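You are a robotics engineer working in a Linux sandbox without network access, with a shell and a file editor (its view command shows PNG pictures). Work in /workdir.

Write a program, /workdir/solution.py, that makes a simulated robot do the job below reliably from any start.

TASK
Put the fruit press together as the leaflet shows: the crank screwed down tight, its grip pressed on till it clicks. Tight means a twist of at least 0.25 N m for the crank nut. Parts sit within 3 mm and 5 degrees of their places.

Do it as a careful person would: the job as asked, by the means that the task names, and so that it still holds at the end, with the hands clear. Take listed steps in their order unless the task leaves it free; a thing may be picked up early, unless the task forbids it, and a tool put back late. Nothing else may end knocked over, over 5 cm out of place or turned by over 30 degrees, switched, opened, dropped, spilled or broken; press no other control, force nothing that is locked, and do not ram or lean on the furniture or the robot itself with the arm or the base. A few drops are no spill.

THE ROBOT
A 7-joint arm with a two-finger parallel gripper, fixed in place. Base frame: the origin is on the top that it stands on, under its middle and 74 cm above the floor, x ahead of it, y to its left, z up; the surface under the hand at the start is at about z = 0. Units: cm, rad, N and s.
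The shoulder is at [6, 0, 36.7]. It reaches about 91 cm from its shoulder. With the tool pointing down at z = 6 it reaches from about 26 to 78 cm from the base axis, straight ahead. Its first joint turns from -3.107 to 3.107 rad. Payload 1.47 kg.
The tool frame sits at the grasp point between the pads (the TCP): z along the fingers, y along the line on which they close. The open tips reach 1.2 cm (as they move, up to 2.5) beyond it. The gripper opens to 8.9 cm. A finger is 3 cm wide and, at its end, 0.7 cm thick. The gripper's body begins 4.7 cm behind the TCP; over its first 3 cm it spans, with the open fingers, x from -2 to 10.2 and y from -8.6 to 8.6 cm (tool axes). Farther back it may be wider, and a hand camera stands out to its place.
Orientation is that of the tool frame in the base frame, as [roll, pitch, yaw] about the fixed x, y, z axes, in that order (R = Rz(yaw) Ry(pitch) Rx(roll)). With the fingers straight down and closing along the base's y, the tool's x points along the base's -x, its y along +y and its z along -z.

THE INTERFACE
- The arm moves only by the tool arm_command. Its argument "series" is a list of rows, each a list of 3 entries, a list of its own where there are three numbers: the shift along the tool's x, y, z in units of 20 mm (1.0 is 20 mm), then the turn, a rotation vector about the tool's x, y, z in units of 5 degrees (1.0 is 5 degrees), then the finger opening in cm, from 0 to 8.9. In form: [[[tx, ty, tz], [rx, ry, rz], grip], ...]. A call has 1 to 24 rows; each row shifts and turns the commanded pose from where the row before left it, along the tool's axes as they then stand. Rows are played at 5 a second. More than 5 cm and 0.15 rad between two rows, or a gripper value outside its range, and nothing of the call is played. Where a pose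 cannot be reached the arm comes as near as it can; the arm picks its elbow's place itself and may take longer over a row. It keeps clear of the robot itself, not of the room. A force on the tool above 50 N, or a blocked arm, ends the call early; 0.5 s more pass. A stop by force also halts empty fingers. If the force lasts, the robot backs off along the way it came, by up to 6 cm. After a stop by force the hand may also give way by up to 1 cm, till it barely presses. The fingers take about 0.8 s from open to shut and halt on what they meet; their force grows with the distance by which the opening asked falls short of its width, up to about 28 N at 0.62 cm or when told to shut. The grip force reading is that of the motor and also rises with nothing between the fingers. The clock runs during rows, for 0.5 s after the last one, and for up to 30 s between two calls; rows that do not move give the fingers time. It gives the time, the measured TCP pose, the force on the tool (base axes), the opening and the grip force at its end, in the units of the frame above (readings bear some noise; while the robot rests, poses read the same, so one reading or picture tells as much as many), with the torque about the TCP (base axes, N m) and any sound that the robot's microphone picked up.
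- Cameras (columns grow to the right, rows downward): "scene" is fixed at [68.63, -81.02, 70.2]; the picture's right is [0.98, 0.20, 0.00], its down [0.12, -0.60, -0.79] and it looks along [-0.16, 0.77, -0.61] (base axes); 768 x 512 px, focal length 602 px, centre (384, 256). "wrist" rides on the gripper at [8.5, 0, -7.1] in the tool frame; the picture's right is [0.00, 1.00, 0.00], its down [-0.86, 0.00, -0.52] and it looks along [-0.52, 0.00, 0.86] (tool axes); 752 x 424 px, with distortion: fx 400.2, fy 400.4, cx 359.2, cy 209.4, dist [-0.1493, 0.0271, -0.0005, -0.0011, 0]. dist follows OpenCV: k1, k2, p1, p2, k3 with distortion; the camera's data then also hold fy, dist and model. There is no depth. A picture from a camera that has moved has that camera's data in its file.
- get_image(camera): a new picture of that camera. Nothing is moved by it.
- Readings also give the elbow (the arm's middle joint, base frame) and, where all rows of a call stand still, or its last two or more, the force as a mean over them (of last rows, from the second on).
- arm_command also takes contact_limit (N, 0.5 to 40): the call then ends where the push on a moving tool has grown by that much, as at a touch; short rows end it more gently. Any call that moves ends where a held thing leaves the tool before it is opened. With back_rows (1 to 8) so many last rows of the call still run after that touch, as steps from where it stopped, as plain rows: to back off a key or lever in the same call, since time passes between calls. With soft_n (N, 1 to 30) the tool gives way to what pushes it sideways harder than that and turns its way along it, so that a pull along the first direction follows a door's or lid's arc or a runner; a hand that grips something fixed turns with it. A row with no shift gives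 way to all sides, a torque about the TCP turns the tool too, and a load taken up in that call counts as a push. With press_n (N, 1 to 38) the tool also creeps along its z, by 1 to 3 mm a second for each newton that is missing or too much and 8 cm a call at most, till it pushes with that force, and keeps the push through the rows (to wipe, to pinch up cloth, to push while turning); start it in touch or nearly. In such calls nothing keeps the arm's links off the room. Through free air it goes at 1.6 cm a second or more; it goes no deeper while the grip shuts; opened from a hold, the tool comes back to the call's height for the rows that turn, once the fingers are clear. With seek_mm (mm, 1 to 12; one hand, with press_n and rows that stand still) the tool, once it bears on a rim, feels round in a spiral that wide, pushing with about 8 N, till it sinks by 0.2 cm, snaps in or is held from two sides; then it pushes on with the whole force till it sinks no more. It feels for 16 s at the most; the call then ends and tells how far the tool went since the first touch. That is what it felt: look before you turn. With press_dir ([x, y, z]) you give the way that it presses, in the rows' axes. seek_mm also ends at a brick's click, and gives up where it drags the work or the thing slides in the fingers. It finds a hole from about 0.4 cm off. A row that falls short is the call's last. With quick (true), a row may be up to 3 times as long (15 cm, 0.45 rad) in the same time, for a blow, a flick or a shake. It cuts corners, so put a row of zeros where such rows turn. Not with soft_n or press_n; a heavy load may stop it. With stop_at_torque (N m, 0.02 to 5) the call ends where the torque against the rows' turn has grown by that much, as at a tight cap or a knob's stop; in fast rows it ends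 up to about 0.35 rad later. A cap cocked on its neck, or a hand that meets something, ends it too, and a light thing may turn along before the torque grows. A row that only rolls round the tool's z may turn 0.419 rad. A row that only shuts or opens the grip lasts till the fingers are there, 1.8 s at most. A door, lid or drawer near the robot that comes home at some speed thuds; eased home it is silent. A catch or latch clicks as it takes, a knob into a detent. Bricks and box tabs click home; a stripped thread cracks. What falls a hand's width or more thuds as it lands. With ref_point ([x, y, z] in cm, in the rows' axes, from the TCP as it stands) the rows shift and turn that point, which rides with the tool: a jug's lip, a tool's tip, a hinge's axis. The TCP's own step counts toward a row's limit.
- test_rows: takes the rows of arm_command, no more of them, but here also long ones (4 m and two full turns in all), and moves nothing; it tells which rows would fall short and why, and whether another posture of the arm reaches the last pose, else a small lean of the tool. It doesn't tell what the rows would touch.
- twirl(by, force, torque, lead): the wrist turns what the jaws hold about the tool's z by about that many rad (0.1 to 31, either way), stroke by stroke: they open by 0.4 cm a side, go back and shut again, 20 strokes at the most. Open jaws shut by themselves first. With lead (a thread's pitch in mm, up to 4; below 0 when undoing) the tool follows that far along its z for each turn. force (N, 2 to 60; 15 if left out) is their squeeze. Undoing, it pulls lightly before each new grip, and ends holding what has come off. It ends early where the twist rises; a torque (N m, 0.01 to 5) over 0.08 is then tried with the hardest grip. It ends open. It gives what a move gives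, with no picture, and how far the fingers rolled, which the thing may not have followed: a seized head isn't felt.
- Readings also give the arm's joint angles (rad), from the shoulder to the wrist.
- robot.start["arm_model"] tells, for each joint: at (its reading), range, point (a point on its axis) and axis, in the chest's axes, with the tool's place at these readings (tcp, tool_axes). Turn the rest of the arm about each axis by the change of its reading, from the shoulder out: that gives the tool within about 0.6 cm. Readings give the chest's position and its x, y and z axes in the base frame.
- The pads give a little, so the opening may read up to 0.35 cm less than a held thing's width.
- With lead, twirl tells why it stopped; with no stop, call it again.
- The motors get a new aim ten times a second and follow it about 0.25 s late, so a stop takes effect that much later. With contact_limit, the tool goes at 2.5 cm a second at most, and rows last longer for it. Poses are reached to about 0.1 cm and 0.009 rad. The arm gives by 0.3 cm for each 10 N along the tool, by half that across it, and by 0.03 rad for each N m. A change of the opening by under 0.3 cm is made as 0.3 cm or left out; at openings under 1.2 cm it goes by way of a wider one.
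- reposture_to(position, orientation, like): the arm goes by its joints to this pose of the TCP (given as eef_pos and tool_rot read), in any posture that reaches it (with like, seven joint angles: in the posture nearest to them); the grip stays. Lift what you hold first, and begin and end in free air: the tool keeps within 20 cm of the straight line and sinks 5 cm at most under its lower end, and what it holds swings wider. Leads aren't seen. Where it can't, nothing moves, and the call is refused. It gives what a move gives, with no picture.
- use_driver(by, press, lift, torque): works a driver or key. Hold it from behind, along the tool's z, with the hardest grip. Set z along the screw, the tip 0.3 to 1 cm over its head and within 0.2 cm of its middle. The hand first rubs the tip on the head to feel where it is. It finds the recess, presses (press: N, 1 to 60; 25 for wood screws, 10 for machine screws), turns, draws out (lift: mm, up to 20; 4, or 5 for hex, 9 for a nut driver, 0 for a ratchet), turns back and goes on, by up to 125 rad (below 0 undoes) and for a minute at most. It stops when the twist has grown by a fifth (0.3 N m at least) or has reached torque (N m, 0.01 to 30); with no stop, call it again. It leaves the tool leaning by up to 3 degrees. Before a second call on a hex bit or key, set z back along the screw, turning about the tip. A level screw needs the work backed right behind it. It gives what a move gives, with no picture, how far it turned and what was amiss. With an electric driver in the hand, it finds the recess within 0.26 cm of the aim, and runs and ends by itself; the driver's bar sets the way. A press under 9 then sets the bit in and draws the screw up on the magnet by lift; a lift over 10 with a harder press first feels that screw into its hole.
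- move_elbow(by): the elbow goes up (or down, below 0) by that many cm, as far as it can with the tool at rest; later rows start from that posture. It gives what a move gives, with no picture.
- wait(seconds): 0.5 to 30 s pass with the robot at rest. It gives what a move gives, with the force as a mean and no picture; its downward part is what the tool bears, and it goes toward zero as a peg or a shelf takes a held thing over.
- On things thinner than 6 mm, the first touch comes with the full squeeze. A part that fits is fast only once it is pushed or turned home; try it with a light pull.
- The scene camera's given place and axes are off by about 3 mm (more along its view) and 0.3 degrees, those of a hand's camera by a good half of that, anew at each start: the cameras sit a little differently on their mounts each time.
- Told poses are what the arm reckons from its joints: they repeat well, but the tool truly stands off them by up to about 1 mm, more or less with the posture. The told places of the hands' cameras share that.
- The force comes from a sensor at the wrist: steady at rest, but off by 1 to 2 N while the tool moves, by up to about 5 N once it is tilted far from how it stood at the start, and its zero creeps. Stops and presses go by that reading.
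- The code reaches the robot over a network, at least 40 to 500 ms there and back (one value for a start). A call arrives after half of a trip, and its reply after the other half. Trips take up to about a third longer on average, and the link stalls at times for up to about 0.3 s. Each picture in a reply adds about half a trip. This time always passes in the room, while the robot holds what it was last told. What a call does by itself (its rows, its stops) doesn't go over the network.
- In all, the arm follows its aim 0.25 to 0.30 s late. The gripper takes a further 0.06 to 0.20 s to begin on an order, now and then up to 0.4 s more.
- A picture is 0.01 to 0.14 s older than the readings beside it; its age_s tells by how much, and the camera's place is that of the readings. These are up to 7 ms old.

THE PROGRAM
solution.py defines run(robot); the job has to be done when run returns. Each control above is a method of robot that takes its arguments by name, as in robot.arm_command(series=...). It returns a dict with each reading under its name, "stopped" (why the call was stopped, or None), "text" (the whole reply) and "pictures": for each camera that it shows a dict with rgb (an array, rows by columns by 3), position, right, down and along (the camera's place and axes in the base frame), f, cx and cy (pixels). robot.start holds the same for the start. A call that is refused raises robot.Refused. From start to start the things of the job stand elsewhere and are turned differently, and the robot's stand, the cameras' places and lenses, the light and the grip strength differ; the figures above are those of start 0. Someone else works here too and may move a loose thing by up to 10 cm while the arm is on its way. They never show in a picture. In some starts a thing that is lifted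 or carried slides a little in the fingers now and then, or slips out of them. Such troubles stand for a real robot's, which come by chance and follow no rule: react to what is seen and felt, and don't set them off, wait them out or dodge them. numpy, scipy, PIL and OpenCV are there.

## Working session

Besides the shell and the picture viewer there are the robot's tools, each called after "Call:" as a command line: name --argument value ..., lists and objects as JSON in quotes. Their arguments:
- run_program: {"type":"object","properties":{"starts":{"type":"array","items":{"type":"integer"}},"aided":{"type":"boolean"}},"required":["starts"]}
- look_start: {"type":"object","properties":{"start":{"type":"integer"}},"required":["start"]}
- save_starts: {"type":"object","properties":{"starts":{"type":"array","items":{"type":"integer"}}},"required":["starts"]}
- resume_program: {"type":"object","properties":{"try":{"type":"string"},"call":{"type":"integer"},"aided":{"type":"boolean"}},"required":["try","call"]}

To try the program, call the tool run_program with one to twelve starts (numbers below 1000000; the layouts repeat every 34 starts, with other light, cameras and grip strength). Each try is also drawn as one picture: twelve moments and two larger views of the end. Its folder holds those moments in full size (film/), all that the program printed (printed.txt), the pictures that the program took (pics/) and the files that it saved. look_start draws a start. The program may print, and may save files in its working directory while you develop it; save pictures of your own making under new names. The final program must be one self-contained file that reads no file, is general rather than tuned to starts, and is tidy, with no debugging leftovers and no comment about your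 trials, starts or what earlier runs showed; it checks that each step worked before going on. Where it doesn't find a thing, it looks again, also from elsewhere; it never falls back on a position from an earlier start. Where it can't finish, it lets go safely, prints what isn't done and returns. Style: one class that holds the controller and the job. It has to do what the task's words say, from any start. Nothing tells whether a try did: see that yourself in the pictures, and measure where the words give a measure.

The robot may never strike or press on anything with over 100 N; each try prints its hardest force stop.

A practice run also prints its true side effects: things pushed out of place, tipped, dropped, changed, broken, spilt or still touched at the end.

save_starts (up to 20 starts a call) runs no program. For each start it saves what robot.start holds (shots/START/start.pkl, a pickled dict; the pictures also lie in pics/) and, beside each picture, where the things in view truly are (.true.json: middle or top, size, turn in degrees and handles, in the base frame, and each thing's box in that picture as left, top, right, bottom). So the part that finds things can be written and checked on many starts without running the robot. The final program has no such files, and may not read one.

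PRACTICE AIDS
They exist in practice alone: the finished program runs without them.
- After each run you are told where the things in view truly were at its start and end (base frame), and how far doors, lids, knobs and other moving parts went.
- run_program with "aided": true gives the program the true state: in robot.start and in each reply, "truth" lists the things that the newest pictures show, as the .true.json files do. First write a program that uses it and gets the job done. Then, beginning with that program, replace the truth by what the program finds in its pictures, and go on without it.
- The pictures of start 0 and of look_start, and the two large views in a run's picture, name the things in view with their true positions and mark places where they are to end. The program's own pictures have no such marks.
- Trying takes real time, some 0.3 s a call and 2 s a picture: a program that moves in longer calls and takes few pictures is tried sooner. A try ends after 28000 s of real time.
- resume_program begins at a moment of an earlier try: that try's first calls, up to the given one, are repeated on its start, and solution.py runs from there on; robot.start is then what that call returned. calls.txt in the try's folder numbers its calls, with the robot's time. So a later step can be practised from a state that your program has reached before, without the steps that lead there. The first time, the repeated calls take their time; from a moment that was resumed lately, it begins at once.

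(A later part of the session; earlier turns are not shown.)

```bash
cd /workdir && sed -n 1200,1720p solution.py
```

```text
STARTING_TURN = 0.5
CRANK_OPENING, CRANK_PLAY = 3.6, 0.58
TIGHT = 0.5
DABS = np.vstack([0 * Z, 0.14 * heading(np.arange(6) * np.pi / 3), 0.27 * heading(np.arange(12) * np.pi / 6)])


class PressBuilder:
    """Moves the arm, looks through the cameras and builds the press."""

    def __init__(self, robot):
        self.robot, self.clicked = robot, False
        self.slides = self.vain_searches = 0
        self.note(robot.start)
        self.aim, self.opening = self.tool, WIDE_OPEN
        self.mount = inverse(self.tool) @ make_view(robot.start["pictures"]["wrist"]).frame
        self.corrections = {"wrist": np.eye(4), "scene": np.eye(4)}
        self.whites = {}
        self.random = np.random.default_rng(0)
        self.board = self.pan = self.leaflet = self.held = None
        self.room = ABOVE_ALL + STAND + AWNING
        self.loose, self.built, self.refused = [], [], []
        self.last_seen, self.unseen = {}, {}

    # Moving

    def note(self, reply):
        self.tool = pose(reply["eef_pos"], Rotation.from_euler("xyz", reply["tool_rot"]).as_matrix())
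        self.joints = np.array(reply["joint angles"], float)
        self.force, self.moment = np.array(reply["wrist_force"], float), np.array(reply["moment"], float)
        self.width, self.stopped, self.reply = reply["gripper_width"], reply.get("stopped") or "", reply["text"]
        self.listen(reply)
        if "left the tool" in self.stopped:
            self.lose_held()

    def listen(self, reply):
        """Keeps track of whether a push fit has clicked home and not popped off again."""
        heard = " ".join(line for line in reply["text"].splitlines() if line.startswith("heard"))
        self.clicked = (self.clicked or "click" in heard or "snap" in heard) and "pop" not in heard

    def lose_held(self):
        if self.held is not None:
            self.last_seen[self.held.kind] = np.append(self.tool[:2, 3], 2)
        self.held = None

    def play(self, goals, **options):
        """Takes the tool through closely spaced poses. Tells whether it got to the last without a stop."""
        for first in range(0, len(goals), 24):
            rows = []
            for goal in goals[first:first + 24]:
                step, self.aim = inverse(self.aim) @ goal, goal
                rows.append([(step[:3, 3] / 2).tolist(), (to_vector(step[:3, :3]) / DEG / 5).tolist(),
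                             float(self.opening)])
            self.note(self.robot.arm_command(series=rows, **options))
            ended = bool(self.stopped) or "out of reach" in self.reply
            astray = norm(self.tool[:3, 3] - self.aim[:3, 3]) > 0.3 + 0.035 * norm(self.force)
            if ended or astray or "press_n" in options:
                self.aim = self.tool
            if ended:
                return False
        return True

    def line(self, goal, step=2.0, turn=0.1, **options):
        """Goes straight to a pose; in shorter steps where the folded arm halts by itself."""
        for share in (1, 0.4, 0.2):
            arrived = self.play(between(self.aim, goal, share * step, share * turn), **options)
            if "robot's body" not in self.stopped:
                break
        return arrived

    def shift(self, vector, step=2.0, **options):
        return self.line(shifted(self.aim, vector), step, **options)

    def roll(self, angle, step, **options):
        return self.play(self.aim @ turned(np.linspace(0, angle, int(abs(angle) / step) + 2)[1:]), **options)

    def rest(self, rows=3, **options):
        return self.play([self.aim] * rows, **options)

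    def downward(self, force):
        """The options for pressing straight down."""
        return {"press_n": force, "press_dir": (-self.aim[2, :3]).tolist()}

    def fingers(self, opening):
        self.opening = float(np.clip(opening, 0, WIDE_OPEN))
        self.rest(1)

    def obstacles(self, without=None):
        return (self.room + bulk_of(thing for thing in self.built if thing is not without)
                + swollen(bulk_of(thing for thing in self.loose if thing is not without), 0.12))

    def airspace(self):
        """What a move through free air has to stay away from."""
        press = [] if self.pan is None else placed([drum(6.0, (0, SPINDLE_TOP))], self.pan)
        return self.room + ABOVE_PARTS + press + bulk_of(self.built + self.loose)

    def cloud(self):
        """Balls around the hand and what it holds."""
        if self.held is None:
            return rough_hand_balls(self.opening)
        return np.vstack([rough_hand_balls(self.width),
                          balls(apply(self.held.in_hand, PARTS[self.held.kind].skin), 0.2)])

    def leeway(self, joints, cloud, obstacles):
        """How much room the arm and the hand have in each posture. A held thing is kept over the table."""
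        tools = tool_pose(joints)
        gaps = np.minimum(arm_clearance(joints, cloud, obstacles), clearance(cloud, tools, obstacles))
        return gaps if self.held is None else np.minimum(gaps, (inverse(self.board) @ tools)[..., 1, 3] - TABLE_FRONT)

    def choose_postures(self, tool, cloud, obstacles, margin):
        """The postures for a tool pose that keep the arm clear, with their costs, the best first."""
        joints = postures(tool)
        if not len(joints):
            return joints, np.zeros(0)
        gaps = arm_clearance(joints, cloud, obstacles)
        costs = awkwardness(joints) + 0.15 * np.maximum(5 - gaps, 0) + 0.12 * norm(joints - self.joints)
        costs += sum(3.0 * (norm(joints - refused) < 0.6) for refused in self.refused)
        order = [k for k in np.argsort(costs) if gaps[k] > margin]
        return joints[order], costs[order]

    def find_route(self, goal, growth):
        """Postures between which the joints can move evenly from here to the goal, or None.
        From either end, the room on the way has to grow by so many cm for each rad."""
        cloud, obstacles, start = self.cloud(), self.airspace(), self.joints
        slack = np.minimum(self.leeway(np.array([start, goal]), cloud, obstacles) - 0.3, AIR)

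        def free(a, b):
            path = np.linspace(a, b, int(np.abs(b - a).max() / 0.07) + 3)
            needed = np.minimum(slack[0] + growth * norm(path - start), slack[1] + growth * norm(path - goal))
            return all((self.leeway(path[k::3], cloud, obstacles) > np.minimum(needed[k::3], AIR)).all()
                       for k in range(3))

        def extend(ways, via):
            nearest = sorted(ways[1:], key=lambda way: norm(way[-1] - via))[:2]
            return next((way + [via] for way in ways[:1] + nearest if free(way[-1], via)), None)

        if free(start, goal):
            return [goal]
        trees = [[start]], [[goal]]
        lifts = [follow(end, shifted(tool_pose(end), 6 * Z)) for end in (start, goal)]
        vias = [lift[-1] for lift in lifts if lift is not None]
        for spread in (0.3, 0.6, 0.9):
            some = start + self.random.uniform(0, 1, (200, 1)) * (goal - start)
            some += self.random.normal(0, spread, (200, 7))
            some = some[(joint_room(some) > 0.15) & (some[:, 3] > 0.4)]
            some = some[self.leeway(some, cloud, obstacles) > AIR + 1.5]
            vias += list(some[np.argsort(norm(some - start) + norm(some - goal))][:30])
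        for via in vias:
            ways = [extend(tree, via) for tree in trees]
            if all(ways):
                return ways[0][1:] + ways[1][-2::-1]
            for tree, way in zip(trees, ways):
                tree += [way] if way else []
        return None

    def headroom(self, tool, cloud):
        """How far the tool has to rise from a pose to be in free air."""
        rises = np.arange(0, 36, 1.0)
        gaps = clearance(cloud, shifted(tool + 0 * rises[:, None, None], rises[:, None] * Z), self.airspace())
        return rises[(gaps > min(AIR, gaps.max()) - 0.2).argmax()]

    def get_clear(self):
        """Takes the hand up into free air. Where something is over it, it steps back or aside first."""
        cloud, hand, obstacles = self.cloud(), hand_balls(self.width), self.obstacles()
        ways = (-self.tool[:3, 2], unit((self.tool[:3, 3] - SHOULDER) * [1, 1, 0]), self.tool[:3, 0], -self.tool[:3, 0])
        steps = [0 * Z] + [length * way for length in (2, 5) for way in ways]
        for _ in range(4):
            if self.board is None or self.headroom(self.aim, cloud) == 0:
                return True
            asides = [shifted(self.aim, step) for step in steps]
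            tops = [shifted(aside, self.headroom(aside, cloud) * Z) for aside in asides]
            gaps = np.array([clearance(hand, np.concatenate([np.linspace(self.aim, a, 5), np.linspace(a, top, 24)]),
                                       obstacles, 2.0).min() for a, top in zip(asides, tops)])
            k = (gaps > min(gaps.max() - 0.05, 0.3)).argmax()
            care = {"contact_limit": 12} if gaps[k] < 1.5 else {}
            if not steps.pop(k).any() or self.line(asides[k], 1.0, **care):
                self.line(tops[k], 3.0, **care)
        return self.headroom(self.aim, cloud) == 0

    def reposture(self, joints, tool, splits=2):
        """Goes by the joints to a nearby posture and its tool pose; in shorter steps if that is refused."""
        try:
            self.note(self.robot.reposture_to(position=tool[:3, 3].tolist(), like=joints.tolist(),
                                              orientation=Rotation.from_matrix(tool[:3, :3]).as_euler("xyz").tolist()))
        except self.robot.Refused:
            self.stopped = "refused"
            steps = [(via, tool_pose(via)) for via in np.linspace(self.joints, joints, 4)[1:-1]] + [(joints, tool)]
            return splits > 0 and all(self.reposture(*step, splits - 1) for step in steps)
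        self.aim = self.tool if self.stopped else tool
        return not self.stopped

    def unfold(self):
        """Stretches the arm a little, since moves by the joints fail where it is folded up or near its stand.
        Tells whether it did."""
        cloud, obstacles, place = self.cloud(), self.airspace(), self.aim[:3, 3]
        wrist = joint_frames(self.joints)[1][4] - SHOULDER
        steps = 8 * unit(grid((-1, 0, 1), (-1, 0, 1), (0.3, 1.5)))
        gains = norm(wrist + steps) - norm(wrist) + radius_of(place + steps) - radius_of(place)
        needed = min(clearance(cloud, self.aim, obstacles) - 0.3, AIR - 1)
        for k in np.argsort(-gains):
            goal = shifted(self.aim, steps[k])
            if gains[k] > 3 and clearance(cloud, np.linspace(self.aim, goal, 8), obstacles).min() > needed:
                return radius_of(place) < 45 and self.line(goal, 1.0, contact_limit=10)
        return False

    def travel(self, goal, tool):
        """Goes through free air to a posture and its tool pose. Where the arm strays from the route, it finds a new
        one; where it meets something, it goes back a step and gives up."""
        for _ in range(3):
            self.get_clear()
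            route = next(filter(None, (self.find_route(goal, growth) for growth in (2.0, 2.0, 1.0, 0.4, 0.4))), None)
            if route is None:
                if self.joints[3] > 2.6 and self.unfold():
                    continue
                return False
            ends = [self.joints, *route]
            stops = [joints for a, b in zip(ends, route)
                     for joints in np.linspace(a, b, int(np.abs(b - a).max()) + 2)[1:]]
            for joints in stops:
                before = self.joints, self.aim
                if not self.reposture(joints, tool if joints is stops[-1] else tool_pose(joints)):
                    if "blocked" in self.stopped or "force" in self.stopped:
                        self.reposture(*before)
                    if self.stopped == "refused":
                        self.refused.append(goal)
                        self.unfold()
                    return False
                if joints is stops[-1]:
                    return True
                if np.abs(self.joints - joints).max() > 0.7:
                    break
        return False

    def go(self, tool):
        """Goes to a tool pose in free air, in any good posture."""
        cloud, obstacles = self.cloud(), self.airspace()
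        if clearance(cloud, tool, obstacles) < AIR:
            return False
        joints, _ = self.choose_postures(tool, cloud, obstacles, AIR)
        return len(joints) > 0 and self.travel(joints[0], tool)

    # Looking

    def snap(self, camera="wrist"):
        reply = self.robot.get_image(camera=camera)
        self.listen(reply)
        return self.develop(camera, reply["pictures"][camera])

    def develop(self, camera, picture):
        view = make_view(picture)
        view.tool = view.frame @ inverse(self.mount) if camera == "wrist" else self.tool
        view.camera, view.told = camera, view.frame
        view.hand = (finger_solids(max(self.width - 0.4, 0)), view.tool)
        return self.update(view)

    def update(self, view):
        """Brings a view in line with what is known about its camera and about the room."""
        view.frame = view.told @ self.corrections[view.camera]
        view.white, view.maps = self.whites.get(view.camera, view.white), {}
        view.screens = [view.hand, (STAND_SOLIDS, np.eye(4))]
        view.screens += [] if self.board is None else [(PAN_SOLIDS, self.pan), (BOARD.solids[1:], self.board)]
        view.screens += [] if self.leaflet is None else [(LEAFLET_SOLIDS, self.leaflet)]
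        return view

    def viewpoints(self, target, distance):
        """Tool poses from which the hand's camera sees a point, its lines of sight, and how unhandy each is."""
        azimuth, elevation, roll = (grid(np.arange(0, 360, 30), (84, 70, 58, 45, 32), np.arange(-135, 181, 45)) * DEG).T
        along = heading(azimuth) * np.cos(elevation)[:, None] - Z * np.sin(elevation)[:, None]
        down = heading(azimuth) * np.sin(elevation)[:, None] + Z * np.cos(elevation)[:, None]
        rots = np.stack([np.cross(down, along), down, along], 2) @ spin(roll, 2) @ spin(-0.08, 0)
        tools = pose(target - distance * along, rots) @ inverse(self.mount)
        rays = target - along[:, None] * np.linspace(3, distance, 16)[:, None]
        blocked = distances(rays, self.room[1:]).min(1) < 0.5
        costs = (unhandiness(tools) + 0.15 * norm(tools[:, :3, 0] - self.tool[:3, 0])
                 + 1.5 * np.maximum(50 * DEG - elevation, 0) + 4 * blocked)
        keep = clearance(self.cloud(), tools, self.airspace()) > AIR
        return tools[keep], along[keep], costs[keep]

    def look(self, target, distance, count=1, earlier=()):
        """Pictures of a point from sides that differ from each other and from those of earlier pictures."""
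        views = []
        options = [self.viewpoints(target, distance + farther) for farther in (0, 7, 15)]
        tools, along, costs = (np.concatenate(column) for column in zip(*options))
        costs += 0.06 * (norm((tools @ self.mount)[:, :3, 3] - target) - distance)
        costs += self.random.uniform(0, 0.25, len(costs))
        for _ in range(count):
            sights = [unit(target - view.frame[:3, 3]) for view in [*earlier, *views]]
            alike = sum(2.5 * np.exp(-(norm(along - sight) / 0.6) ** 2) for sight in sights)
            for k in np.argsort(costs + alike)[:150]:
                costs[k] = np.inf
                if self.go(tools[k]):
                    views.append(self.snap())
                    break
        return views

    def on_board(self, x, y, z=0.0):
        return apply(self.board, np.array([[x, y, z]], float))[0]

    def on_press(self, height):
        return self.pan[:3, 3] + height * Z

    def furnish(self):
        self.room = TABLE + STAND + placed(BOARD_BULK + SURROUNDINGS, self.board) + placed(PAN_BULK, self.pan)
        if self.leaflet is None:
            self.room += placed([block((-60, 60), (18, 40), (0, 27))], self.board)
        else:
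            self.room += placed(LEAFLET_BULK, self.leaflet)

    def find_workplace(self):
        """Finds the board, the pan and the leaflet, and measures how the cameras really sit."""
        views = [self.develop(camera, picture) for camera, picture in self.robot.start["pictures"].items()]
        self.shift((max(44 - self.tool[2, 3], 0)) * Z)
        pan, first = find_pan(views), self.joints
        for turn in (0.6, -0.6, 1.2, -1.2):
            joints = first + turn * np.eye(7)[0]
            if pan is None and self.travel(joints, tool_pose(joints)):
                views = [self.snap("scene"), self.snap()]
                pan = find_pan(views)
        if pan is None:
            return False
        for _ in range(3):
            views += self.look(pan, 48, 1, views) + [self.snap("scene")]
            self.board, found = find_board(pan, views)
            self.pan = self.board
            if found > 0.7:
                break
        else:
            return False
        self.furnish()
        return self.measure_pan(views) and self.measure_leaflet(views)

    def measure_pan(self, views):
        close = self.look(self.on_board(0, 0, 7), 26, 5)
        for view in close:
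            view.screens = [view.hand]
        fits = [(view.told, *fit_pan(self.board, view)) for view in close]
        fits = [(camera, pan) for camera, pan, found in fits if found > 0.75]
        if len(fits) < 3:
            return False
        self.board, self.corrections["wrist"] = calibrate(self.board, *np.swapaxes(fits, 0, 1))
        self.pan = self.board
        spots = apply(self.board, grid(spaced(-41, 41, 1), spaced(-12, 17, 1), [BOARD_TOP]))
        spots = spots[norm(spots - self.board[:3, 3]) > 13]
        for camera in self.corrections:
            self.whites[camera] = board_colour(spots, [view for view in views + close if view.camera == camera])
        self.furnish()
        return True

    def measure_leaflet(self, views):
        views = [self.update(view) for view in views]
        for attempt in range(4):
            leaflet, found = find_leaflet(self.board, views)
            if attempt and found > 0.7:
                self.leaflet = leaflet
                self.furnish()
                break
            views += self.look(apply(leaflet, np.array([[0, 4, 10]]))[0], 45, 1, views[-attempt:] if attempt else [])
        return True

    # Keeping track of the parts

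    def missing(self, kind):
        return PARTS[kind].count - sum(thing.kind == kind for thing in self.loose + self.built + [self.held] if thing)

    def remeasure(self, thing, views, windows=(6, 4, 3, 2, 2, 1.5), hold=stiffness(0.5, 0.15), start=None):
        """Fits a known thing to new pictures. Gives its frame and, per picture, how much is in sight and found."""
        part, start = PARTS[thing.kind], thing.frame if start is None else start
        screens = screens_of(other for other in self.loose + self.built if other is not thing)
        prior = (start, about(hold, start[:3, :3] @ part.middle))
        frame = fit(part.shape, start, views, part.colour, windows, prior, screens)
        return frame, support(part.shape, frame, views, part.colour, screens).T

    def doubtful(self, kind):
        """The loose things of a kind that have never been seen well, the worst first."""
        return sorted((thing for thing in self.loose if thing.kind == kind and not thing.sure),
                      key=lambda thing: thing.quality)

    def refit(self, thing, views):
        """Measures a loose thing anew, from several poses about its known one if it doesn't match well at once."""
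        part, best = PARTS[thing.kind], None
        steps = self.random.normal(0, 1, (12, 6)) * np.repeat([0.3, 0.25], 3) * (np.arange(12) > 0)[:, None]
        for step in steps:
            start = nudged(thing.frame @ pose(part.middle), step) @ pose(-part.middle)
            frame, (share, found) = self.remeasure(thing, views, start=start)
            score = share @ found / (share.sum() + 0.1)
            if share.sum() > 0.8 and (best is None or score > best[0] + 0.03):
                best = score, frame
            if best is None or not 0.35 < best[0] < 0.85:
                break
        if best:
            thing.quality, thing.frame = best
            thing.sure |= thing.quality > SURE
        return best is not None

    def take_stock(self, centre, radius, views):
        """Measures the loose things near a point anew, gives up those that are gone and looks for missing ones."""
        for thing in [thing for thing in self.loose if norm(middle(thing) - centre) < radius]:
            if self.refit(thing, views) and thing.quality < 0.55:
                self.give_up(thing)
        for thing in sorted(self.loose, key=lambda thing: thing.quality):
            others = bulk_of(other for other in self.loose if other is not thing)
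            if overlap(PARTS[thing.kind], thing.frame, others) > 0.3:
                self.forget(thing)
        low, high = np.append(centre[:2] - radius, 0.2), np.append(centre[:2] + radius, min(centre[2] + 15, 28))
        for kind in PARTS:
            wanted = self.missing(kind) + len(self.doubtful(kind))
            if wanted > 0:
                self.loose += detect(kind, views, low, high, self.room + swollen(STAND, 1.0), self.loose + self.built,
                                     wanted, self.random)
                for thing in self.doubtful(kind)[:max(-self.missing(kind), 0)]:
                    self.forget(thing)

    def forget(self, thing):
        self.loose = [other for other in self.loose if other is not thing]
        self.built = [other for other in self.built if other is not thing]

    def give_up(self, thing):
        """Forgets a thing that isn't where it was. If it had been seen well, the search for it will begin there."""
        self.forget(thing)
        if thing.sure:
            self.last_seen[thing.kind] = middle(thing)

    def inspect(self, centre, radius, distance, count):
        views = self.look(centre, distance, count)
        if len(views) > 1:
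            self.take_stock(centre, radius, views)

    def survey(self):
        self.inspect(self.on_board(28, 2, 2), 27, 38, 3)
        self.inspect(self.on_board(-2, 17, 3), 15, 32, 3)
        self.inspect(self.on_board(-26, 4, 2), 29, 38, 4)
        self.unseen = {kind: self.missing(kind) for kind in PARTS}
        return True

    def search(self, kind):
        """Looks over the table, from where a kind of part was last seen outward, till one more turns up.
        After three searches in vain it looks no more, till something has been picked up."""
        if self.vain_searches >= 3:
            return
        start = self.last_seen.get(kind, self.on_board(-28 if kind in ("stave", "washer", "grip") else 28, 4, 2))
        centres = apply(self.board, grid(np.arange(-54, 55, 18), (-26, -8, 10, 28), [2]))
        centres = centres[(distances(centres + 6 * Z, self.room[1:]) > 0) & (radius_of(centres) < 88)]
        for centre in [start, *centres[np.argsort(norm(centres - start))]]:
            known = list(self.loose)
            self.inspect(centre, 17, 31, 3)
            finds = [thing for thing in self.loose if thing.kind == kind and not among(thing, known)]
            for thing in finds:
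                if thing.quality < 0.75:
                    self.inspect(middle(thing), 9, 24, 3)
            if any(among(thing, self.loose) for thing in finds) or not (self.missing(kind) or self.doubtful(kind)):
                break
        else:
            self.vain_searches += 1
        self.unseen[kind] = self.missing(kind)

    # Keeping track of the press, which stands loose on the board

    def press_shape(self):
        return joined([(PAN, PAN.solids, np.eye(4))]
                      + [(PARTS[thing.kind].shape, PARTS[thing.kind].screens, inverse(self.pan) @ thing.frame)
                         for thing in self.built])

    def fit_press(self, model, frame, views, hold):
        """Fits the press to pictures. Gives its frame, how much of it is in sight and the share of that found."""
        for view in views:
            view.screens = [view.hand] + screens_of(self.loose)
            view.screens += [(PARTS[self.held.kind].screens, view.tool @ self.held.in_hand)] if self.held else []
        frame = fit(model, frame, views, None, (10, 8, 6, 4, 3, 2, 2), (frame, hold))
        share, found = support(model, frame, views, slack=2.5).T
        return frame, share.sum(), share @ found / (share.sum() + 1e-6)

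    def press_offset(self, view):
        """By how much the press stands off its known place as the hand sees it now; None if it isn't there."""
        frame, share, found = self.fit_press(self.press_shape(), self.pan, [view], stiffness(0.15, 0.002))
        offset = frame[:3, 3] - self.pan[:3, 3]
        if share > 0.15 and (found < 0.35 or norm(offset) > 0.5):
            return None
        return offset * (share > 0.08 and found > 0.5)

    def find_press(self):
        """Measures anew where the press stands."""
        views, model = self.look(self.on_press(8), 34, 3), self.press_shape()
        frames = nudged(self.pan, grid(spaced(-11, 11, 0.6), spaced(-11, 11, 0.6), [0], [0], [0],
                                       spaced(-0.3, 0.3, 0.1)))
        frames = [self.pan, *frames[np.argsort(-edge_merit(model, frames, views, None, 0.4))[:4]]]
        hold = stiffness(np.array([1, 1, 0.001]), np.array([1e-4, 1e-4, 0.1]))
        frame, _, found = max((self.fit_press(model, frame, views, hold) for frame in frames),
                              key=lambda result: result[2])
        if found > 0.45:
            in_pan = [thing for thing in self.loose if norm((middle(thing) - self.pan[:3, 3])[:2]) < 9]
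            for thing in self.built + in_pan:
                thing.frame = frame @ inverse(self.pan) @ thing.frame
            self.pan = frame
            self.furnish()

    # Planning

    def rate(self, frames, grasps, widths, obstacles):
        """All grasps on a part at all frames: the tool's poses, the openings to come and go with, and the costs,
        which are infinite where the hand has no room."""
        tools = frames[:, None] @ grasps
        costs, openings = unhandiness(tools), np.zeros(tools.shape[:2])
        costs[~within_reach(tools, obstacles)] = np.inf
        for width in np.unique(widths):
            left = np.nonzero((widths == width) & np.isfinite(costs))
            for gap, penalty in ((0, None), (2.2, 0.0), (1.4, 0.3), (0.8, 1.0)):
                if not len(left[0]):
                    break
                room = np.minimum(clearance(finger_balls(width + gap), tools[left], obstacles, 1.0),
                                  clearance(body_balls(width + gap), tools[left], obstacles, 1.5) - 0.2)
                fits = tuple(index[room > 0.04] for index in left)
                if gap:
                    openings[fits] = width + gap
                    costs[fits] += penalty + 0.5 * ramp(room[room > 0.04], 0.3, 0)
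                left = tuple(index[room <= 0.04] for index in left) if gap else fits
        return tools, openings, np.where(openings > 0, costs, np.inf)

    def plan_rise(self, tool, opening, carried, obstacles, picking):
        """How the full hand gets from a grasp up into free air: the step that it first takes out from under the
        stand, if any, and the pose up there. Gives None if there is no room."""
        body, low = body_balls(opening), np.vstack([finger_balls(opening), carried])
        for length in (0, 3, 6) if picking else (0,):
```

```bash
cd /workdir && sed -n 1720,2200p solution.py
```

```text
        for length in (0, 3, 6) if picking else (0,):
            aside = min(length, 1.6) * Z - length * unit(tool[:3, 2] * [1, 1, 0])
            out = shifted(tool, aside)
            above = shifted(out, self.headroom(out, np.vstack([rough_hand_balls(opening), carried])) * Z)
            way = np.concatenate([np.linspace(tool, out, length + 1), np.linspace(out, above, 20)])
            if clearance(body, way[::2], obstacles, 1.0).min() < 0.1 or clearance(low, way, STAND, 1.0).min() < 0:
                continue
            if not length or clearance(low, way[1:], obstacles, 1.0).min() > -0.1:
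                return aside, above
        return None

    def plan_visit(self, part, frame, tool, opening, obstacles, picking):
        """How to get to a grasp and away again: the empty hand moves along its fingers, the full one up or down.
        Gives the posture to begin in and the poses on the way, or None."""
        empty, carried = rough_hand_balls(opening), balls(apply(inverse(tool) @ frame, part.skin), 0.2)
        back = tool @ pose(-STAND_OFF * Z)
        over = shifted(back, self.headroom(back, empty) * Z)
        way = np.concatenate([np.linspace(a, b, 6)[1:] for a, b in ((tool, back), (back, over))])
        rise = (clearance(hand_balls(opening), way, obstacles, 1.0).min() > 0.04
                and self.plan_rise(tool, opening, carried, obstacles, picking))
        if not rise:
            return None
        (aside, above), full = rise, np.vstack([empty, carried])
        joints, costs = self.choose_postures(tool, empty, obstacles, ARM_MARGIN)
        for _ in range(3):
            if not len(joints):
                break
            legs = follow_all(joints[0], [shifted(tool, aside), above]) + follow_all(joints[0], [back, over])
            if (len(legs) == 4 and arm_clearance(np.concatenate(legs), empty, obstacles).min() > ARM_MARGIN
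                    and arm_clearance(np.array([legs[1][-1], legs[3][-1]]), full, self.airspace()).min() > 1.0):
                return Record(frame=frame, tool=tool, opening=opening, back=back, aside=aside,
                              cost=costs[0] + 0.3 * norm(aside), start=over if picking else above,
                              joints=legs[3 if picking else 1][-1])
            unlike = norm(joints - joints[0]) > 0.7
            joints, costs = joints[unlike], costs[unlike]
        return None

    def best_visit(self, part, frames, rated, obstacles, picking):
        """The cheapest way to use one grasp at any of the frames, or None."""
        tools, openings, costs = rated
        best = None
        for k in np.argsort(costs)[:12]:
            if not np.isfinite(costs[k]) or (best is not None and costs[k] > best.rating + 0.3):
                break
            visit = self.plan_visit(part, frames[k], tools[k], openings[k], obstacles, picking)
            if visit is not None:
                visit.rating, visit.cost = costs[k], costs[k] + 0.5 * visit.cost
                best = visit if best is None or visit.cost < best.cost else best
        return best

    def grasp_cost(self, thing, frame):
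        """The cost of the best of the plain grasps on a thing, were it at a frame."""
        part = PARTS[thing.kind]
        plain = part.costs < 0.8
        frames = frame @ part.likenesses[::1 + len(part.likenesses) // 16]
        costs = self.rate(frames, part.grasps[plain], part.widths[plain], self.obstacles(thing))[2]
        return (part.costs[plain] + costs).min()

    def plan_transfer(self, thing, goals):
        """The cheapest grasp that takes a thing from where it is to one of the goals, or None.
        The more often the thing was tried, the more the choice is left to chance."""
        part, obstacles = PARTS[thing.kind], self.obstacles(thing)
        frames = thing.frame @ part.likenesses
        picks = self.rate(frames, part.grasps, part.widths, obstacles)
        index = np.flatnonzero(np.isfinite(picks[2]).any(0))
        if not len(index) or not len(goals):
            return None
        picks = [column[:, index] for column in picks]
        puts = self.rate(goals, part.grasps[index], part.widths[index], obstacles)
        costs = part.costs[index] + self.random.uniform(0, min(thing.tries, 3), len(index))
        ratings, best = costs + picks[2].min(0) + puts[2].min(0), None
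        for k in np.argsort(ratings)[:25]:
            if not np.isfinite(ratings[k]) or (best is not None and ratings[k] > best.rating + 0.5):
                break
            pick = self.best_visit(part, frames, [column[:, k] for column in picks], obstacles, True)
            put = pick and self.best_visit(part, goals, [column[:, k] for column in puts], obstacles, False)
            if put and (best is None or costs[k] + pick.cost + put.cost < best.cost):
                best = Record(thing=thing, pick=pick, put=put, grasp=index[k], rating=ratings[k],
                              cost=costs[k] + pick.cost + put.cost)
        return best

    def plan_touch(self, thing, points, shift, tilts):
        """How to set the shut fingertips down at one of the points, on or by a thing, and move them on by a shift."""
        choices = grid(range(len(points)), np.arange(0, 2 * np.pi, np.pi / 8), tilts)
        tools = np.array([frame for k, angle, tilt in choices for frame, _, _ in
                          pinch(points[int(k)], PAD_CORNER if tilt else PAD_TIP, -Z, heading(angle), tilt, 0, 0)])
        tools = tools[np.argsort(unhandiness(tools) + np.repeat(choices @ [0.15, 0, 0.02], 2))]
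        hand, rough, obstacles = hand_balls(0), rough_hand_balls(0), self.obstacles(thing)
        tools = tools[within_reach(tools, obstacles) & within_reach(shifted(tools, shift), obstacles)]
        for cloud, offset, things in ((hand[::7], shift, []), (hand, 0.4 * Z, [thing]), (hand, 0 * Z, [])):
            if len(tools):
                tools = tools[clearance(cloud, shifted(tools, offset), obstacles + bulk_of(things), 1.0) > 0.15][:500]
        for tool in tools[:80]:
            back, end = shifted(tool, HOVER * Z) @ pose(-STAND_OFF * Z), shifted(tool, shift)
            start, finish = (shifted(low, self.headroom(low, rough) * Z) for low in (back, end))
            stops = [start, back, shifted(tool, HOVER * Z), tool, end, finish]
            way = np.concatenate([np.linspace(a, b, 10) for a, b in zip(stops, stops[1:])])
            if (clearance(hand, way, obstacles, 1.0).min() < 0.15
                    or clearance(hand, way[:30], bulk_of([thing])).min() < -0.1):
                continue
            for joints in self.choose_postures(tool, rough, obstacles, ARM_MARGIN)[0][:1]:
                legs = follow_all(joints, [back, start]) + follow_all(joints, [end, finish])
                if len(legs) == 4 and arm_clearance(np.concatenate(legs), rough, obstacles).min() > ARM_MARGIN:
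                    return Record(tool=tool, back=back, start=start, joints=legs[1][-1], shift=shift)
        return None

    def beyond_board(self, points):
        """How far points lie outside the board's rim, seen from above."""
        local = apply(inverse(self.board), points)[:, :2]
        return (np.abs(local - np.mean(BOARD_BOX[:2], 1)) - np.ptp(BOARD_BOX[:2], axis=1) / 2).max(1)

    def place_cost(self, thing, shift):
        """How hard it would be to grasp a thing once it has been shifted and has come to lie level there."""
        part, rot = PARTS[thing.kind], thing.frame[:3, :3]
        up = max([*rot.T, *-rot.T], key=lambda axis: axis[2])
        frame = pose(middle(thing) + shift, swing(up, Z) @ rot) @ pose(-part.middle)
        points = apply(frame, part.skin)
        beyond = self.beyond_board(points)
        frame = shifted(frame, (BOARD_TOP * (beyond.min() < 0) - points[:, 2].min()) * Z)
        on_rim = beyond.min() < 0.3 and beyond.max() > 0.5
        over_rim = beyond.max() > 0.5 and self.beyond_board(middle(thing)[None])[0] < 0
        return (min(self.grasp_cost(thing, frame), 8) + 3 * on_rim + 2 * over_rim
                + 2 * max(TABLE_FRONT + 6 - apply(inverse(self.board), points)[:, 1].min(), 0)
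                + 0.2 * max(radius_of(middle(thing) + shift) - 68, 0))

    def slide_shifts(self, thing):
        """Shifts that would bring a thing to where the fingers have room, with their costs: one for each direction.
        None of them takes it toward the end of the arm's reach or under the arm's stand."""
        part, obstacles = PARTS[thing.kind], self.obstacles(thing)
        points = apply(thing.frame, np.vstack([part.skin, part.core]))
        farthest = max(radius_of(middle(thing)) + 0.3, 77)
        nearest = min(beyond_stand(middle(thing)) - 0.3, 3)
        allowed, lengths, options = np.minimum(distances(points, obstacles), 0) - 0.12, np.arange(0.5, 18.1, 0.5), []
        for way in heading(np.arange(16) * np.pi / 8) @ self.board[:3, :3].T:
            stuck = (distances(points + lengths[:, None, None] * way, obstacles) < allowed).any(1)
            track = middle(thing) + lengths[:, None] * way
            stuck |= (radius_of(track) > farthest) | (beyond_stand(track) < nearest)
            costs = {length: self.place_cost(thing, length * way) + self.place_cost(thing, 0.7 * length * way) / 2
                     + 0.12 * length + 0.8 * self.slides / length + self.random.uniform(0, 0.3 * thing.tries)
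                     for length in (1, 2, 3.5, 6, 9, 13, 18) if not stuck[lengths <= length].any()}
            options += [(cost, length * way) for length, cost in costs.items() if cost == min(costs.values())]
        return options

    def plan_slide(self, thing):
        """How to slide a thing into the open, or None. Drawing it by its top and pushing it from behind are favoured
        in turns, and the more so the more slides have come to nothing."""
        level, tops = np.abs(thing.frame[2, :3]).max() > 0.97, top_points(thing)
        tops = tops[np.argsort(-distances(tops + 2.5 * Z, self.obstacles(thing), 1.8), kind="stable")[:8]]
        options = [(cost + (2 + self.slides) * ((self.slides + level) % 2 == pushing), pushing, shift)
                   for cost, shift in self.slide_shifts(thing) for pushing in (False, True)]
        for _, pushing, shift in sorted(options, key=lambda option: option[0])[:20]:
            points = points_behind(thing, unit(shift)) if pushing else tops
            plan = self.plan_touch(thing, points, shift + pushing * unit(shift), (0, 20, 40, 55, 68))
            if plan:
                plan.pushing = pushing
                return plan
        return None

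    def free_spots(self, thing, count=4):
        """Level places with room around them, at a handy distance from the arm; things show best on the board."""
        spots = apply(self.board, grid(np.arange(-54, 54.1, 2), np.arange(-22, 20.1, 2), [0]))
        edge = self.beyond_board(spots)
        spots[:, 2] += BOARD_TOP * (edge < 0)
        size = PARTS[thing.kind].reach
        others = [o for o in self.obstacles(thing)
                  if o.frame[2, 3] + (np.abs(o.frame[2, :3]) @ o.size) > BOARD_TOP + 0.3
                  or o.size.max() < 20]
        room = distances(spots * [1, 1, 0] + 2 * Z, others, 20.0) - size
        costs = (np.abs(radius_of(spots) - 42) / 10) ** 2 + 0.4 * np.maximum(9 - room, 0) + 2.5 * (edge > 0)
        costs[(np.abs(edge) < size + 1.5) | (room < 1.5)] = np.inf
        out = []
        for _ in range(count):
            if np.isfinite(costs.min()):
                out.append(spots[costs.argmin()])
                costs[norm(spots - out[-1]) < 8] = np.inf
        return np.array(out).reshape(-1, 3)

    def resting_places(self, thing):
        """Where a thing can be put for a new grasp, the best first: frames, and how deep it sinks in there."""
        part = PARTS[thing.kind]
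        if thing.kind == "stave":
            first_half_open = sum(other.kind == "stave" for other in self.built) < 4
            slots = PAN_SLOTS[:4] if first_half_open else PAN_SLOTS
            goals = stave_seats(np.concatenate([self.board @ RACK_SLOTS, self.pan @ slots]))
            others = bulk_of(other for other in self.loose + self.built if other is not thing)
            yield goals[clearance(balls(np.vstack([part.skin, part.core]), 0), goals, others) > 0.3], TENON
        spots = pose(self.free_spots(thing))
        for stance in part.stances:
            yield (spots[:, None] @ around(16) @ stance).reshape(-1, 4, 4), 0.0

    # Taking and putting

    def creep(self, goal, limit=4.0, step=0.2):
        """Goes to a pose in short steps and stops at a touch. Tells how far from the pose the tool is left."""
        return 0.0 if self.line(goal, step, contact_limit=limit) else norm(goal[:3, 3] - self.tool[:3, 3])

    def withdraw(self):
        self.line(self.aim @ pose(-STAND_OFF * Z), 1.0, contact_limit=12)

    def sight(self, thing):
        """By how much a thing lies off its known place as the hand sees it now; None if it isn't there."""
        view, before = self.snap(), middle(thing)
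        axes = swing(Z, unit(before - view.frame[:3, 3]))
        hold = stiffness(np.array([0.4, 0.4, 0.05]), 0.03, axes)
        frame, (share, found) = self.remeasure(thing, [view], (12, 8, 6, 4, 3, 2, 2), hold)
        if share[0] < 0.2:
            return np.zeros(3)
        offset = middle(new_thing(thing.kind, frame)) - before
        return offset if found[0] > 0.45 and norm(offset) < 0.7 else None

    def close_on(self, tool, width):
        """Feels its way to a grasp and shuts the fingers. Tells whether they hold something of that width."""
        if (self.creep(tool @ pose(-0.8 * Z), 6.0, 0.45) > 0
                or all(self.creep(tool, step=0.16) > 0.35 for _ in range(2))):
            return False
        if self.stopped:
            self.shift(0.15 * Z)
        self.fingers(width - 0.9)
        return -0.55 < self.width - width < 0.3

    def take(self, plan):
        """Grasps a thing as planned and lifts it. Tells whether it is in the fingers."""
        thing, part, visit = plan.thing, PARTS[plan.thing.kind], plan.pick
        thing.frame = visit.frame
        self.get_clear()
        self.fingers(visit.opening)
        if not (self.travel(visit.joints, visit.start) and self.line(visit.back, 1.5, contact_limit=10)):
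            return False
        offset = self.sight(thing)
        if offset is None:
            return False
        if not self.close_on(shifted(visit.tool, offset), part.widths[plan.grasp]):
            self.fingers(visit.opening)
            self.withdraw()
            return False
        self.forget(thing)
        self.held = Record(kind=thing.kind, in_hand=inverse(part.grasps[plan.grasp]), width=self.width, quality=0.0)
        self.slides = self.vain_searches = 0
        if visit.aside.any():
            self.shift(visit.aside, 0.5, contact_limit=15)
        grasped = shifted(self.aim, -2 * visit.aside[2] * Z)
        self.shift(3 * Z, 0.5, contact_limit=15)
        self.get_clear()
        if not self.measure_held() and self.holding() and thing.kind != "stave":
            self.lower_blindly(grasped)
        return self.holding() and self.held.quality > 0

    def holding(self):
        if self.held is not None and self.width < self.opening + 0.25:
            self.lose_held()
        return self.held is not None

    def measure_held(self, view=None):
        """Measures how the held thing sits between the fingers; a later picture counts only if it shows a change.
        The colour counts little, as it changes with the background. Tells whether the thing is there and was found."""
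        if not self.holding():
            return False
        held, part, view = self.held, PARTS[self.held.kind], view or self.snap()
        screens = screens_of(self.built)
        centre = pose(view.tool[:3, 3] + view.tool[:3, 2] * (tip_reach(self.width) - 1))
        frame = known = view.tool @ held.in_hand

        def score(frame):
            return np.mean([support(part.shape, frame, [view], colour, screens)[0, 1]
                            for colour in (None, None, part.colour)])

        best, margin = (score(known), known), 0.05 if held.quality else -0.05
        for spread in (1, 6):
            if spread > 1:
                steps = grid(spaced(-1.5, 1.5, 0.25), [0], spaced(-1, 2, 0.25), [0], spaced(-1.2, 1.2, 0.05), [0])
                steps = (steps.reshape(-1, 2, 3) @ view.tool[:3, :3].T).reshape(-1, 6)
                frames = nudged(centre, steps) @ inverse(centre) @ known
                merit = sum(edge_merit(part.shape, frames, [view], colour, 0.1) for colour in (None, part.colour))
                frame = frames[merit.argmax()]
            hold = stiffness(np.array([0.1 * spread, 0.05, 0.1 * spread]), np.array([0.015, 0.04 * spread, 0.015]),
                             view.tool[:3, :3])
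            prior = (frame, about(hold, centre[:3, 3] - frame[:3, 3]))
            for colour in (part.colour, None):
                fitted = fit(part.shape, frame, [view], colour, (10, 8, 6, 4, 3, 2, 2, 1.5), prior, screens)
                if score(fitted) > best[0] + margin:
                    best, margin = (score(fitted), fitted), 0.03
            if best[0] > 0.78:
                break
            margin = 0.08
        if best[0] > 0.5:
            held.quality, held.in_hand = best[0], inverse(view.tool) @ best[1]
        return best[0] > 0.5

    def plan_put(self, goals):
        """How to bring the held thing to one of the goals, if need be with hardly any room; or None."""
        for squeeze in (0, 0.15):
            obstacles = swollen(self.obstacles(), -squeeze)
            rated = self.rate(goals, inverse(self.held.in_hand)[None], np.array([self.held.width + 0.15]), obstacles)
            visit = self.best_visit(PARTS[self.held.kind], goals, [column[:, 0] for column in rated], obstacles, False)
            if visit:
                return visit
        return None

    def hold_at(self, frame):
        """The tool pose that brings the held thing to a frame."""
        return frame @ inverse(self.held.in_hand)

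    def check_over(self, goal):
        """Looks at the held thing and at the goal under it. Gives the goal as the hand sees it, or None."""
        view = self.snap()
        if not self.measure_held(view):
            return None
        offset = self.press_offset(view) if norm((goal - self.pan)[:2, 3]) < 8 else np.zeros(3)
        if offset is None:
            self.find_press()
            return None
        return shifted(goal, offset * [1, 1, 0])

    def bring_over(self, goals, height):
        """Carries the held thing to a height over the handiest of the goals. Gives that visit, or None."""
        for _ in range(3):
            visit = self.holding() and self.plan_put(goals)
            if not visit or not self.travel(visit.joints, visit.start) or self.check_over(visit.frame) is None:
                return None
            if norm(difference(self.hold_at(visit.frame), visit.tool) * [1, 1, 1, 8, 8, 8]) < 0.8:
                hover = self.hold_at(shifted(visit.frame, height * Z))
                if not (self.line(shifted(hover, 2 * Z), 1.5) and self.line(hover, 0.5, contact_limit=6)):
                    return None
                visit.seat = self.check_over(visit.frame)
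                return None if visit.seat is None else visit
        return None

    def let_go(self, opening):
        """Opens the fingers and takes the hand back. The thing is noted as loose, where it is thought to stand."""
        thing = new_thing(self.held.kind, self.tool @ self.held.in_hand)
        self.held = None
        self.loose.append(thing)
        self.fingers(opening)
        self.withdraw()
        return thing

    def set_down(self, goals, mouth):
        """Sets the held thing down at one of the goals, to be taken again later."""
        visit = self.bring_over(goals, mouth + 0.8)
        if visit is None or (mouth and not self.insert(visit.seat, mouth)):
            return False
        if not mouth:
            self.sink(visit.seat, -0.6, 2.5, 0.08)
        return self.holding() and self.let_go(visit.opening) is not None

    def lower_blindly(self, tool):
        """Lowers a thing that sits in the fingers in an unknown way toward a pose till it touches, and lets go."""
        self.creep(tool, 3.0, 0.3)
        self.lose_held()
        self.fingers(self.width + 2.5)
        self.withdraw()

    def lay_down(self):
        """Gets rid of the held thing at a free spot."""
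        height = 20 + 2 * PARTS[self.held.kind].reach
        spots = pose(self.free_spots(self.held) + height * Z)
        tools = (spots[:, None] @ around(8) @ turned(np.pi, 0)).reshape(-1, 4, 4)
        for tool in tools[np.argsort(unhandiness(tools))]:
            if self.holding() and self.go(tool):
                self.lower_blindly(shifted(tool, (2 - height) * Z) if self.shift(-14 * Z) else self.aim)

    def put_aside(self):
        """Empties the hand."""
        if self.holding() and self.get_clear() and self.measure_held():
            for places, mouth in self.resting_places(self.held):
                if len(places) and self.set_down(places, mouth) or not self.holding():
                    return
        if self.holding():
            self.lay_down()

    def height_over(self, frame):
        return (self.tool @ self.held.in_hand)[2, 3] - frame[2, 3]

    def sink(self, seat, height, limit, step):
        """Lowers the held thing straight down to a height over its seat, or till it is held back."""
        if self.holding():
            self.creep(shifted(self.aim, (height + seat[2, 3] - (self.aim @ self.held.in_hand)[2, 3]) * Z), limit, step)
        return self.holding()

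    def give_way(self, force, moment):
        """Presses on a little, then shifts and turns the held thing the way its seat pushes it.
        Force and moment are the readings without that push."""
        in_hand, skin = self.held.in_hand, PARTS[self.held.kind].skin
        self.shift(-0.2 * Z)
        self.rest()
        frame = self.aim @ in_hand
        foot = pose(np.append(frame[:2, 3], apply(frame, skin)[:, 2].min()))
        push = self.force - force
        twist = self.moment - moment - np.cross(foot[:3, 3] - self.tool[:3, 3], push) / 100
        step = np.concatenate([np.clip(0.04 * push, -0.15, 0.15) * [1, 1, 0] + 0.2 * Z,
                               np.clip(0.08 * twist, -0.025, 0.025)])
        self.line(nudged(foot, step) @ inverse(foot) @ self.aim)

    def insert(self, seat, mouth, enough=0.15):
        """Lowers the held thing into its seat, which it meets at the mouth's height.
        Tells whether it got down to the height that is enough."""
        self.line(self.hold_at(shifted(seat, (mouth + 0.35) * Z)), 0.5)
        self.rest()
        force, moment, sought = self.force, self.moment, False
        self.sink(seat, max(mouth - 0.8, -0.3), 3.0, 0.1)
        for attempt in range(9):
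            if not self.holding() or self.height_over(seat) < enough + 0.04 * attempt:
                return self.holding()
            depth = mouth - self.height_over(seat)
            if self.stopped and not sought and depth < min(0.15 + 0.25 * attempt, 0.9):
                self.rest(seek_mm=4, **self.downward(6))
                sought = True
            elif self.stopped and attempt:
                if depth < 0.4:
                    return False
                self.give_way(force, moment)
            if self.holding() and self.height_over(seat) > 1.2 and mouth - self.height_over(seat) > 0.6:
                self.sink(seat, 0.8, 7.0, 0.4)
            if self.holding() and self.height_over(seat) > enough:
                self.sink(seat, max(self.height_over(seat) - 1.3, -0.35), 7.0 + attempt, 0.12)
        return False

    # Pushing with the fingertips

    def hover(self, plan):
        """Brings the shut fingers to just over where they are to be set down. Tells whether they got there."""
        self.get_clear()
        self.fingers(0)
        return (self.travel(plan.joints, plan.start) and self.line(plan.back, 1.5, contact_limit=8)
                and self.line(shifted(plan.tool, HOVER * Z), 0.6, contact_limit=6))

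    def touch(self, plan):
        """Sets the shut fingers down on a thing. Gives the force read just before, or None if they met nothing."""
        if self.hover(plan):
            self.rest()
            free = self.force
            if 0 < self.creep(shifted(plan.tool, -0.8 * Z), 3.0, 0.12) < 2.0:
                return free
        return None

    def draw(self, plan):
        """Presses lightly on a thing and draws it along. Gives how far it should have gone."""
        free = self.touch(plan)
        if free is None:
            return np.zeros(3)
        press = self.downward(float(np.clip(4 + free[2], 1.5, 9)))
        self.rest(**press)
        self.shift(plan.shift, 0.5, contact_limit=14, **press)
        return self.tool[:3, 3] - plan.tool[:3, 3]

    def push(self, plan):
        """Pushes a thing along from behind. Gives how far it should have gone."""
        if not self.hover(plan) or self.creep(plan.tool, 3.0, 0.15) > 0.3:
            return np.zeros(3)
        if self.stopped:
            self.shift(0.15 * Z)
        self.shift(plan.shift, 0.4, contact_limit=8)
        self.shift(-0.6 * unit(plan.shift))
        return self.tool[:3, 3] - plan.tool[:3, 3]

    def slide(self, thing):
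        """Slides a thing into the open. Tells whether that could be tried."""
        plan = apply(thing.frame, PARTS[thing.kind].skin)[:, 2].max() < 9 and self.plan_slide(thing)
        if plan:
            self.slides += 1
            thing.frame = shifted(thing.frame, (self.push if plan.pushing else self.draw)(plan) * [1, 1, 0])
            self.shift(HOVER * Z, 0.7, contact_limit=8)
        return bool(plan)

    def press_on(self, thing, point, most):
        """Presses straight down on a thing, harder and harder till it clicks, and gives way to the sides."""
        plan, quiet = self.plan_touch(thing, [point], np.zeros(3), (0, 15)), not self.clicked
        free = self.touch(plan) if plan else None
        if free is not None:
            for force in [*spaced(5, most, 3.5), most, most]:
                aside = np.clip(0.013 * (self.force - free), -0.08, 0.08) * [1, 1, 0]
                if not self.play([shifted(self.aim, aside)] * 7, **self.downward(force)) or (quiet and self.clicked):
                    break
            self.line(shifted(self.aim, 3 * Z), 0.6)

    # Putting the parts on

    def covered(self, thing):
        """Whether another loose thing lies on it."""
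        rising = apply(thing.frame, PARTS[thing.kind].core) + np.arange(0.6, 3.1, 0.3)[:, None, None] * Z
        return distances(rising, bulk_of(other for other in self.loose if other is not thing)).min() < 0
```

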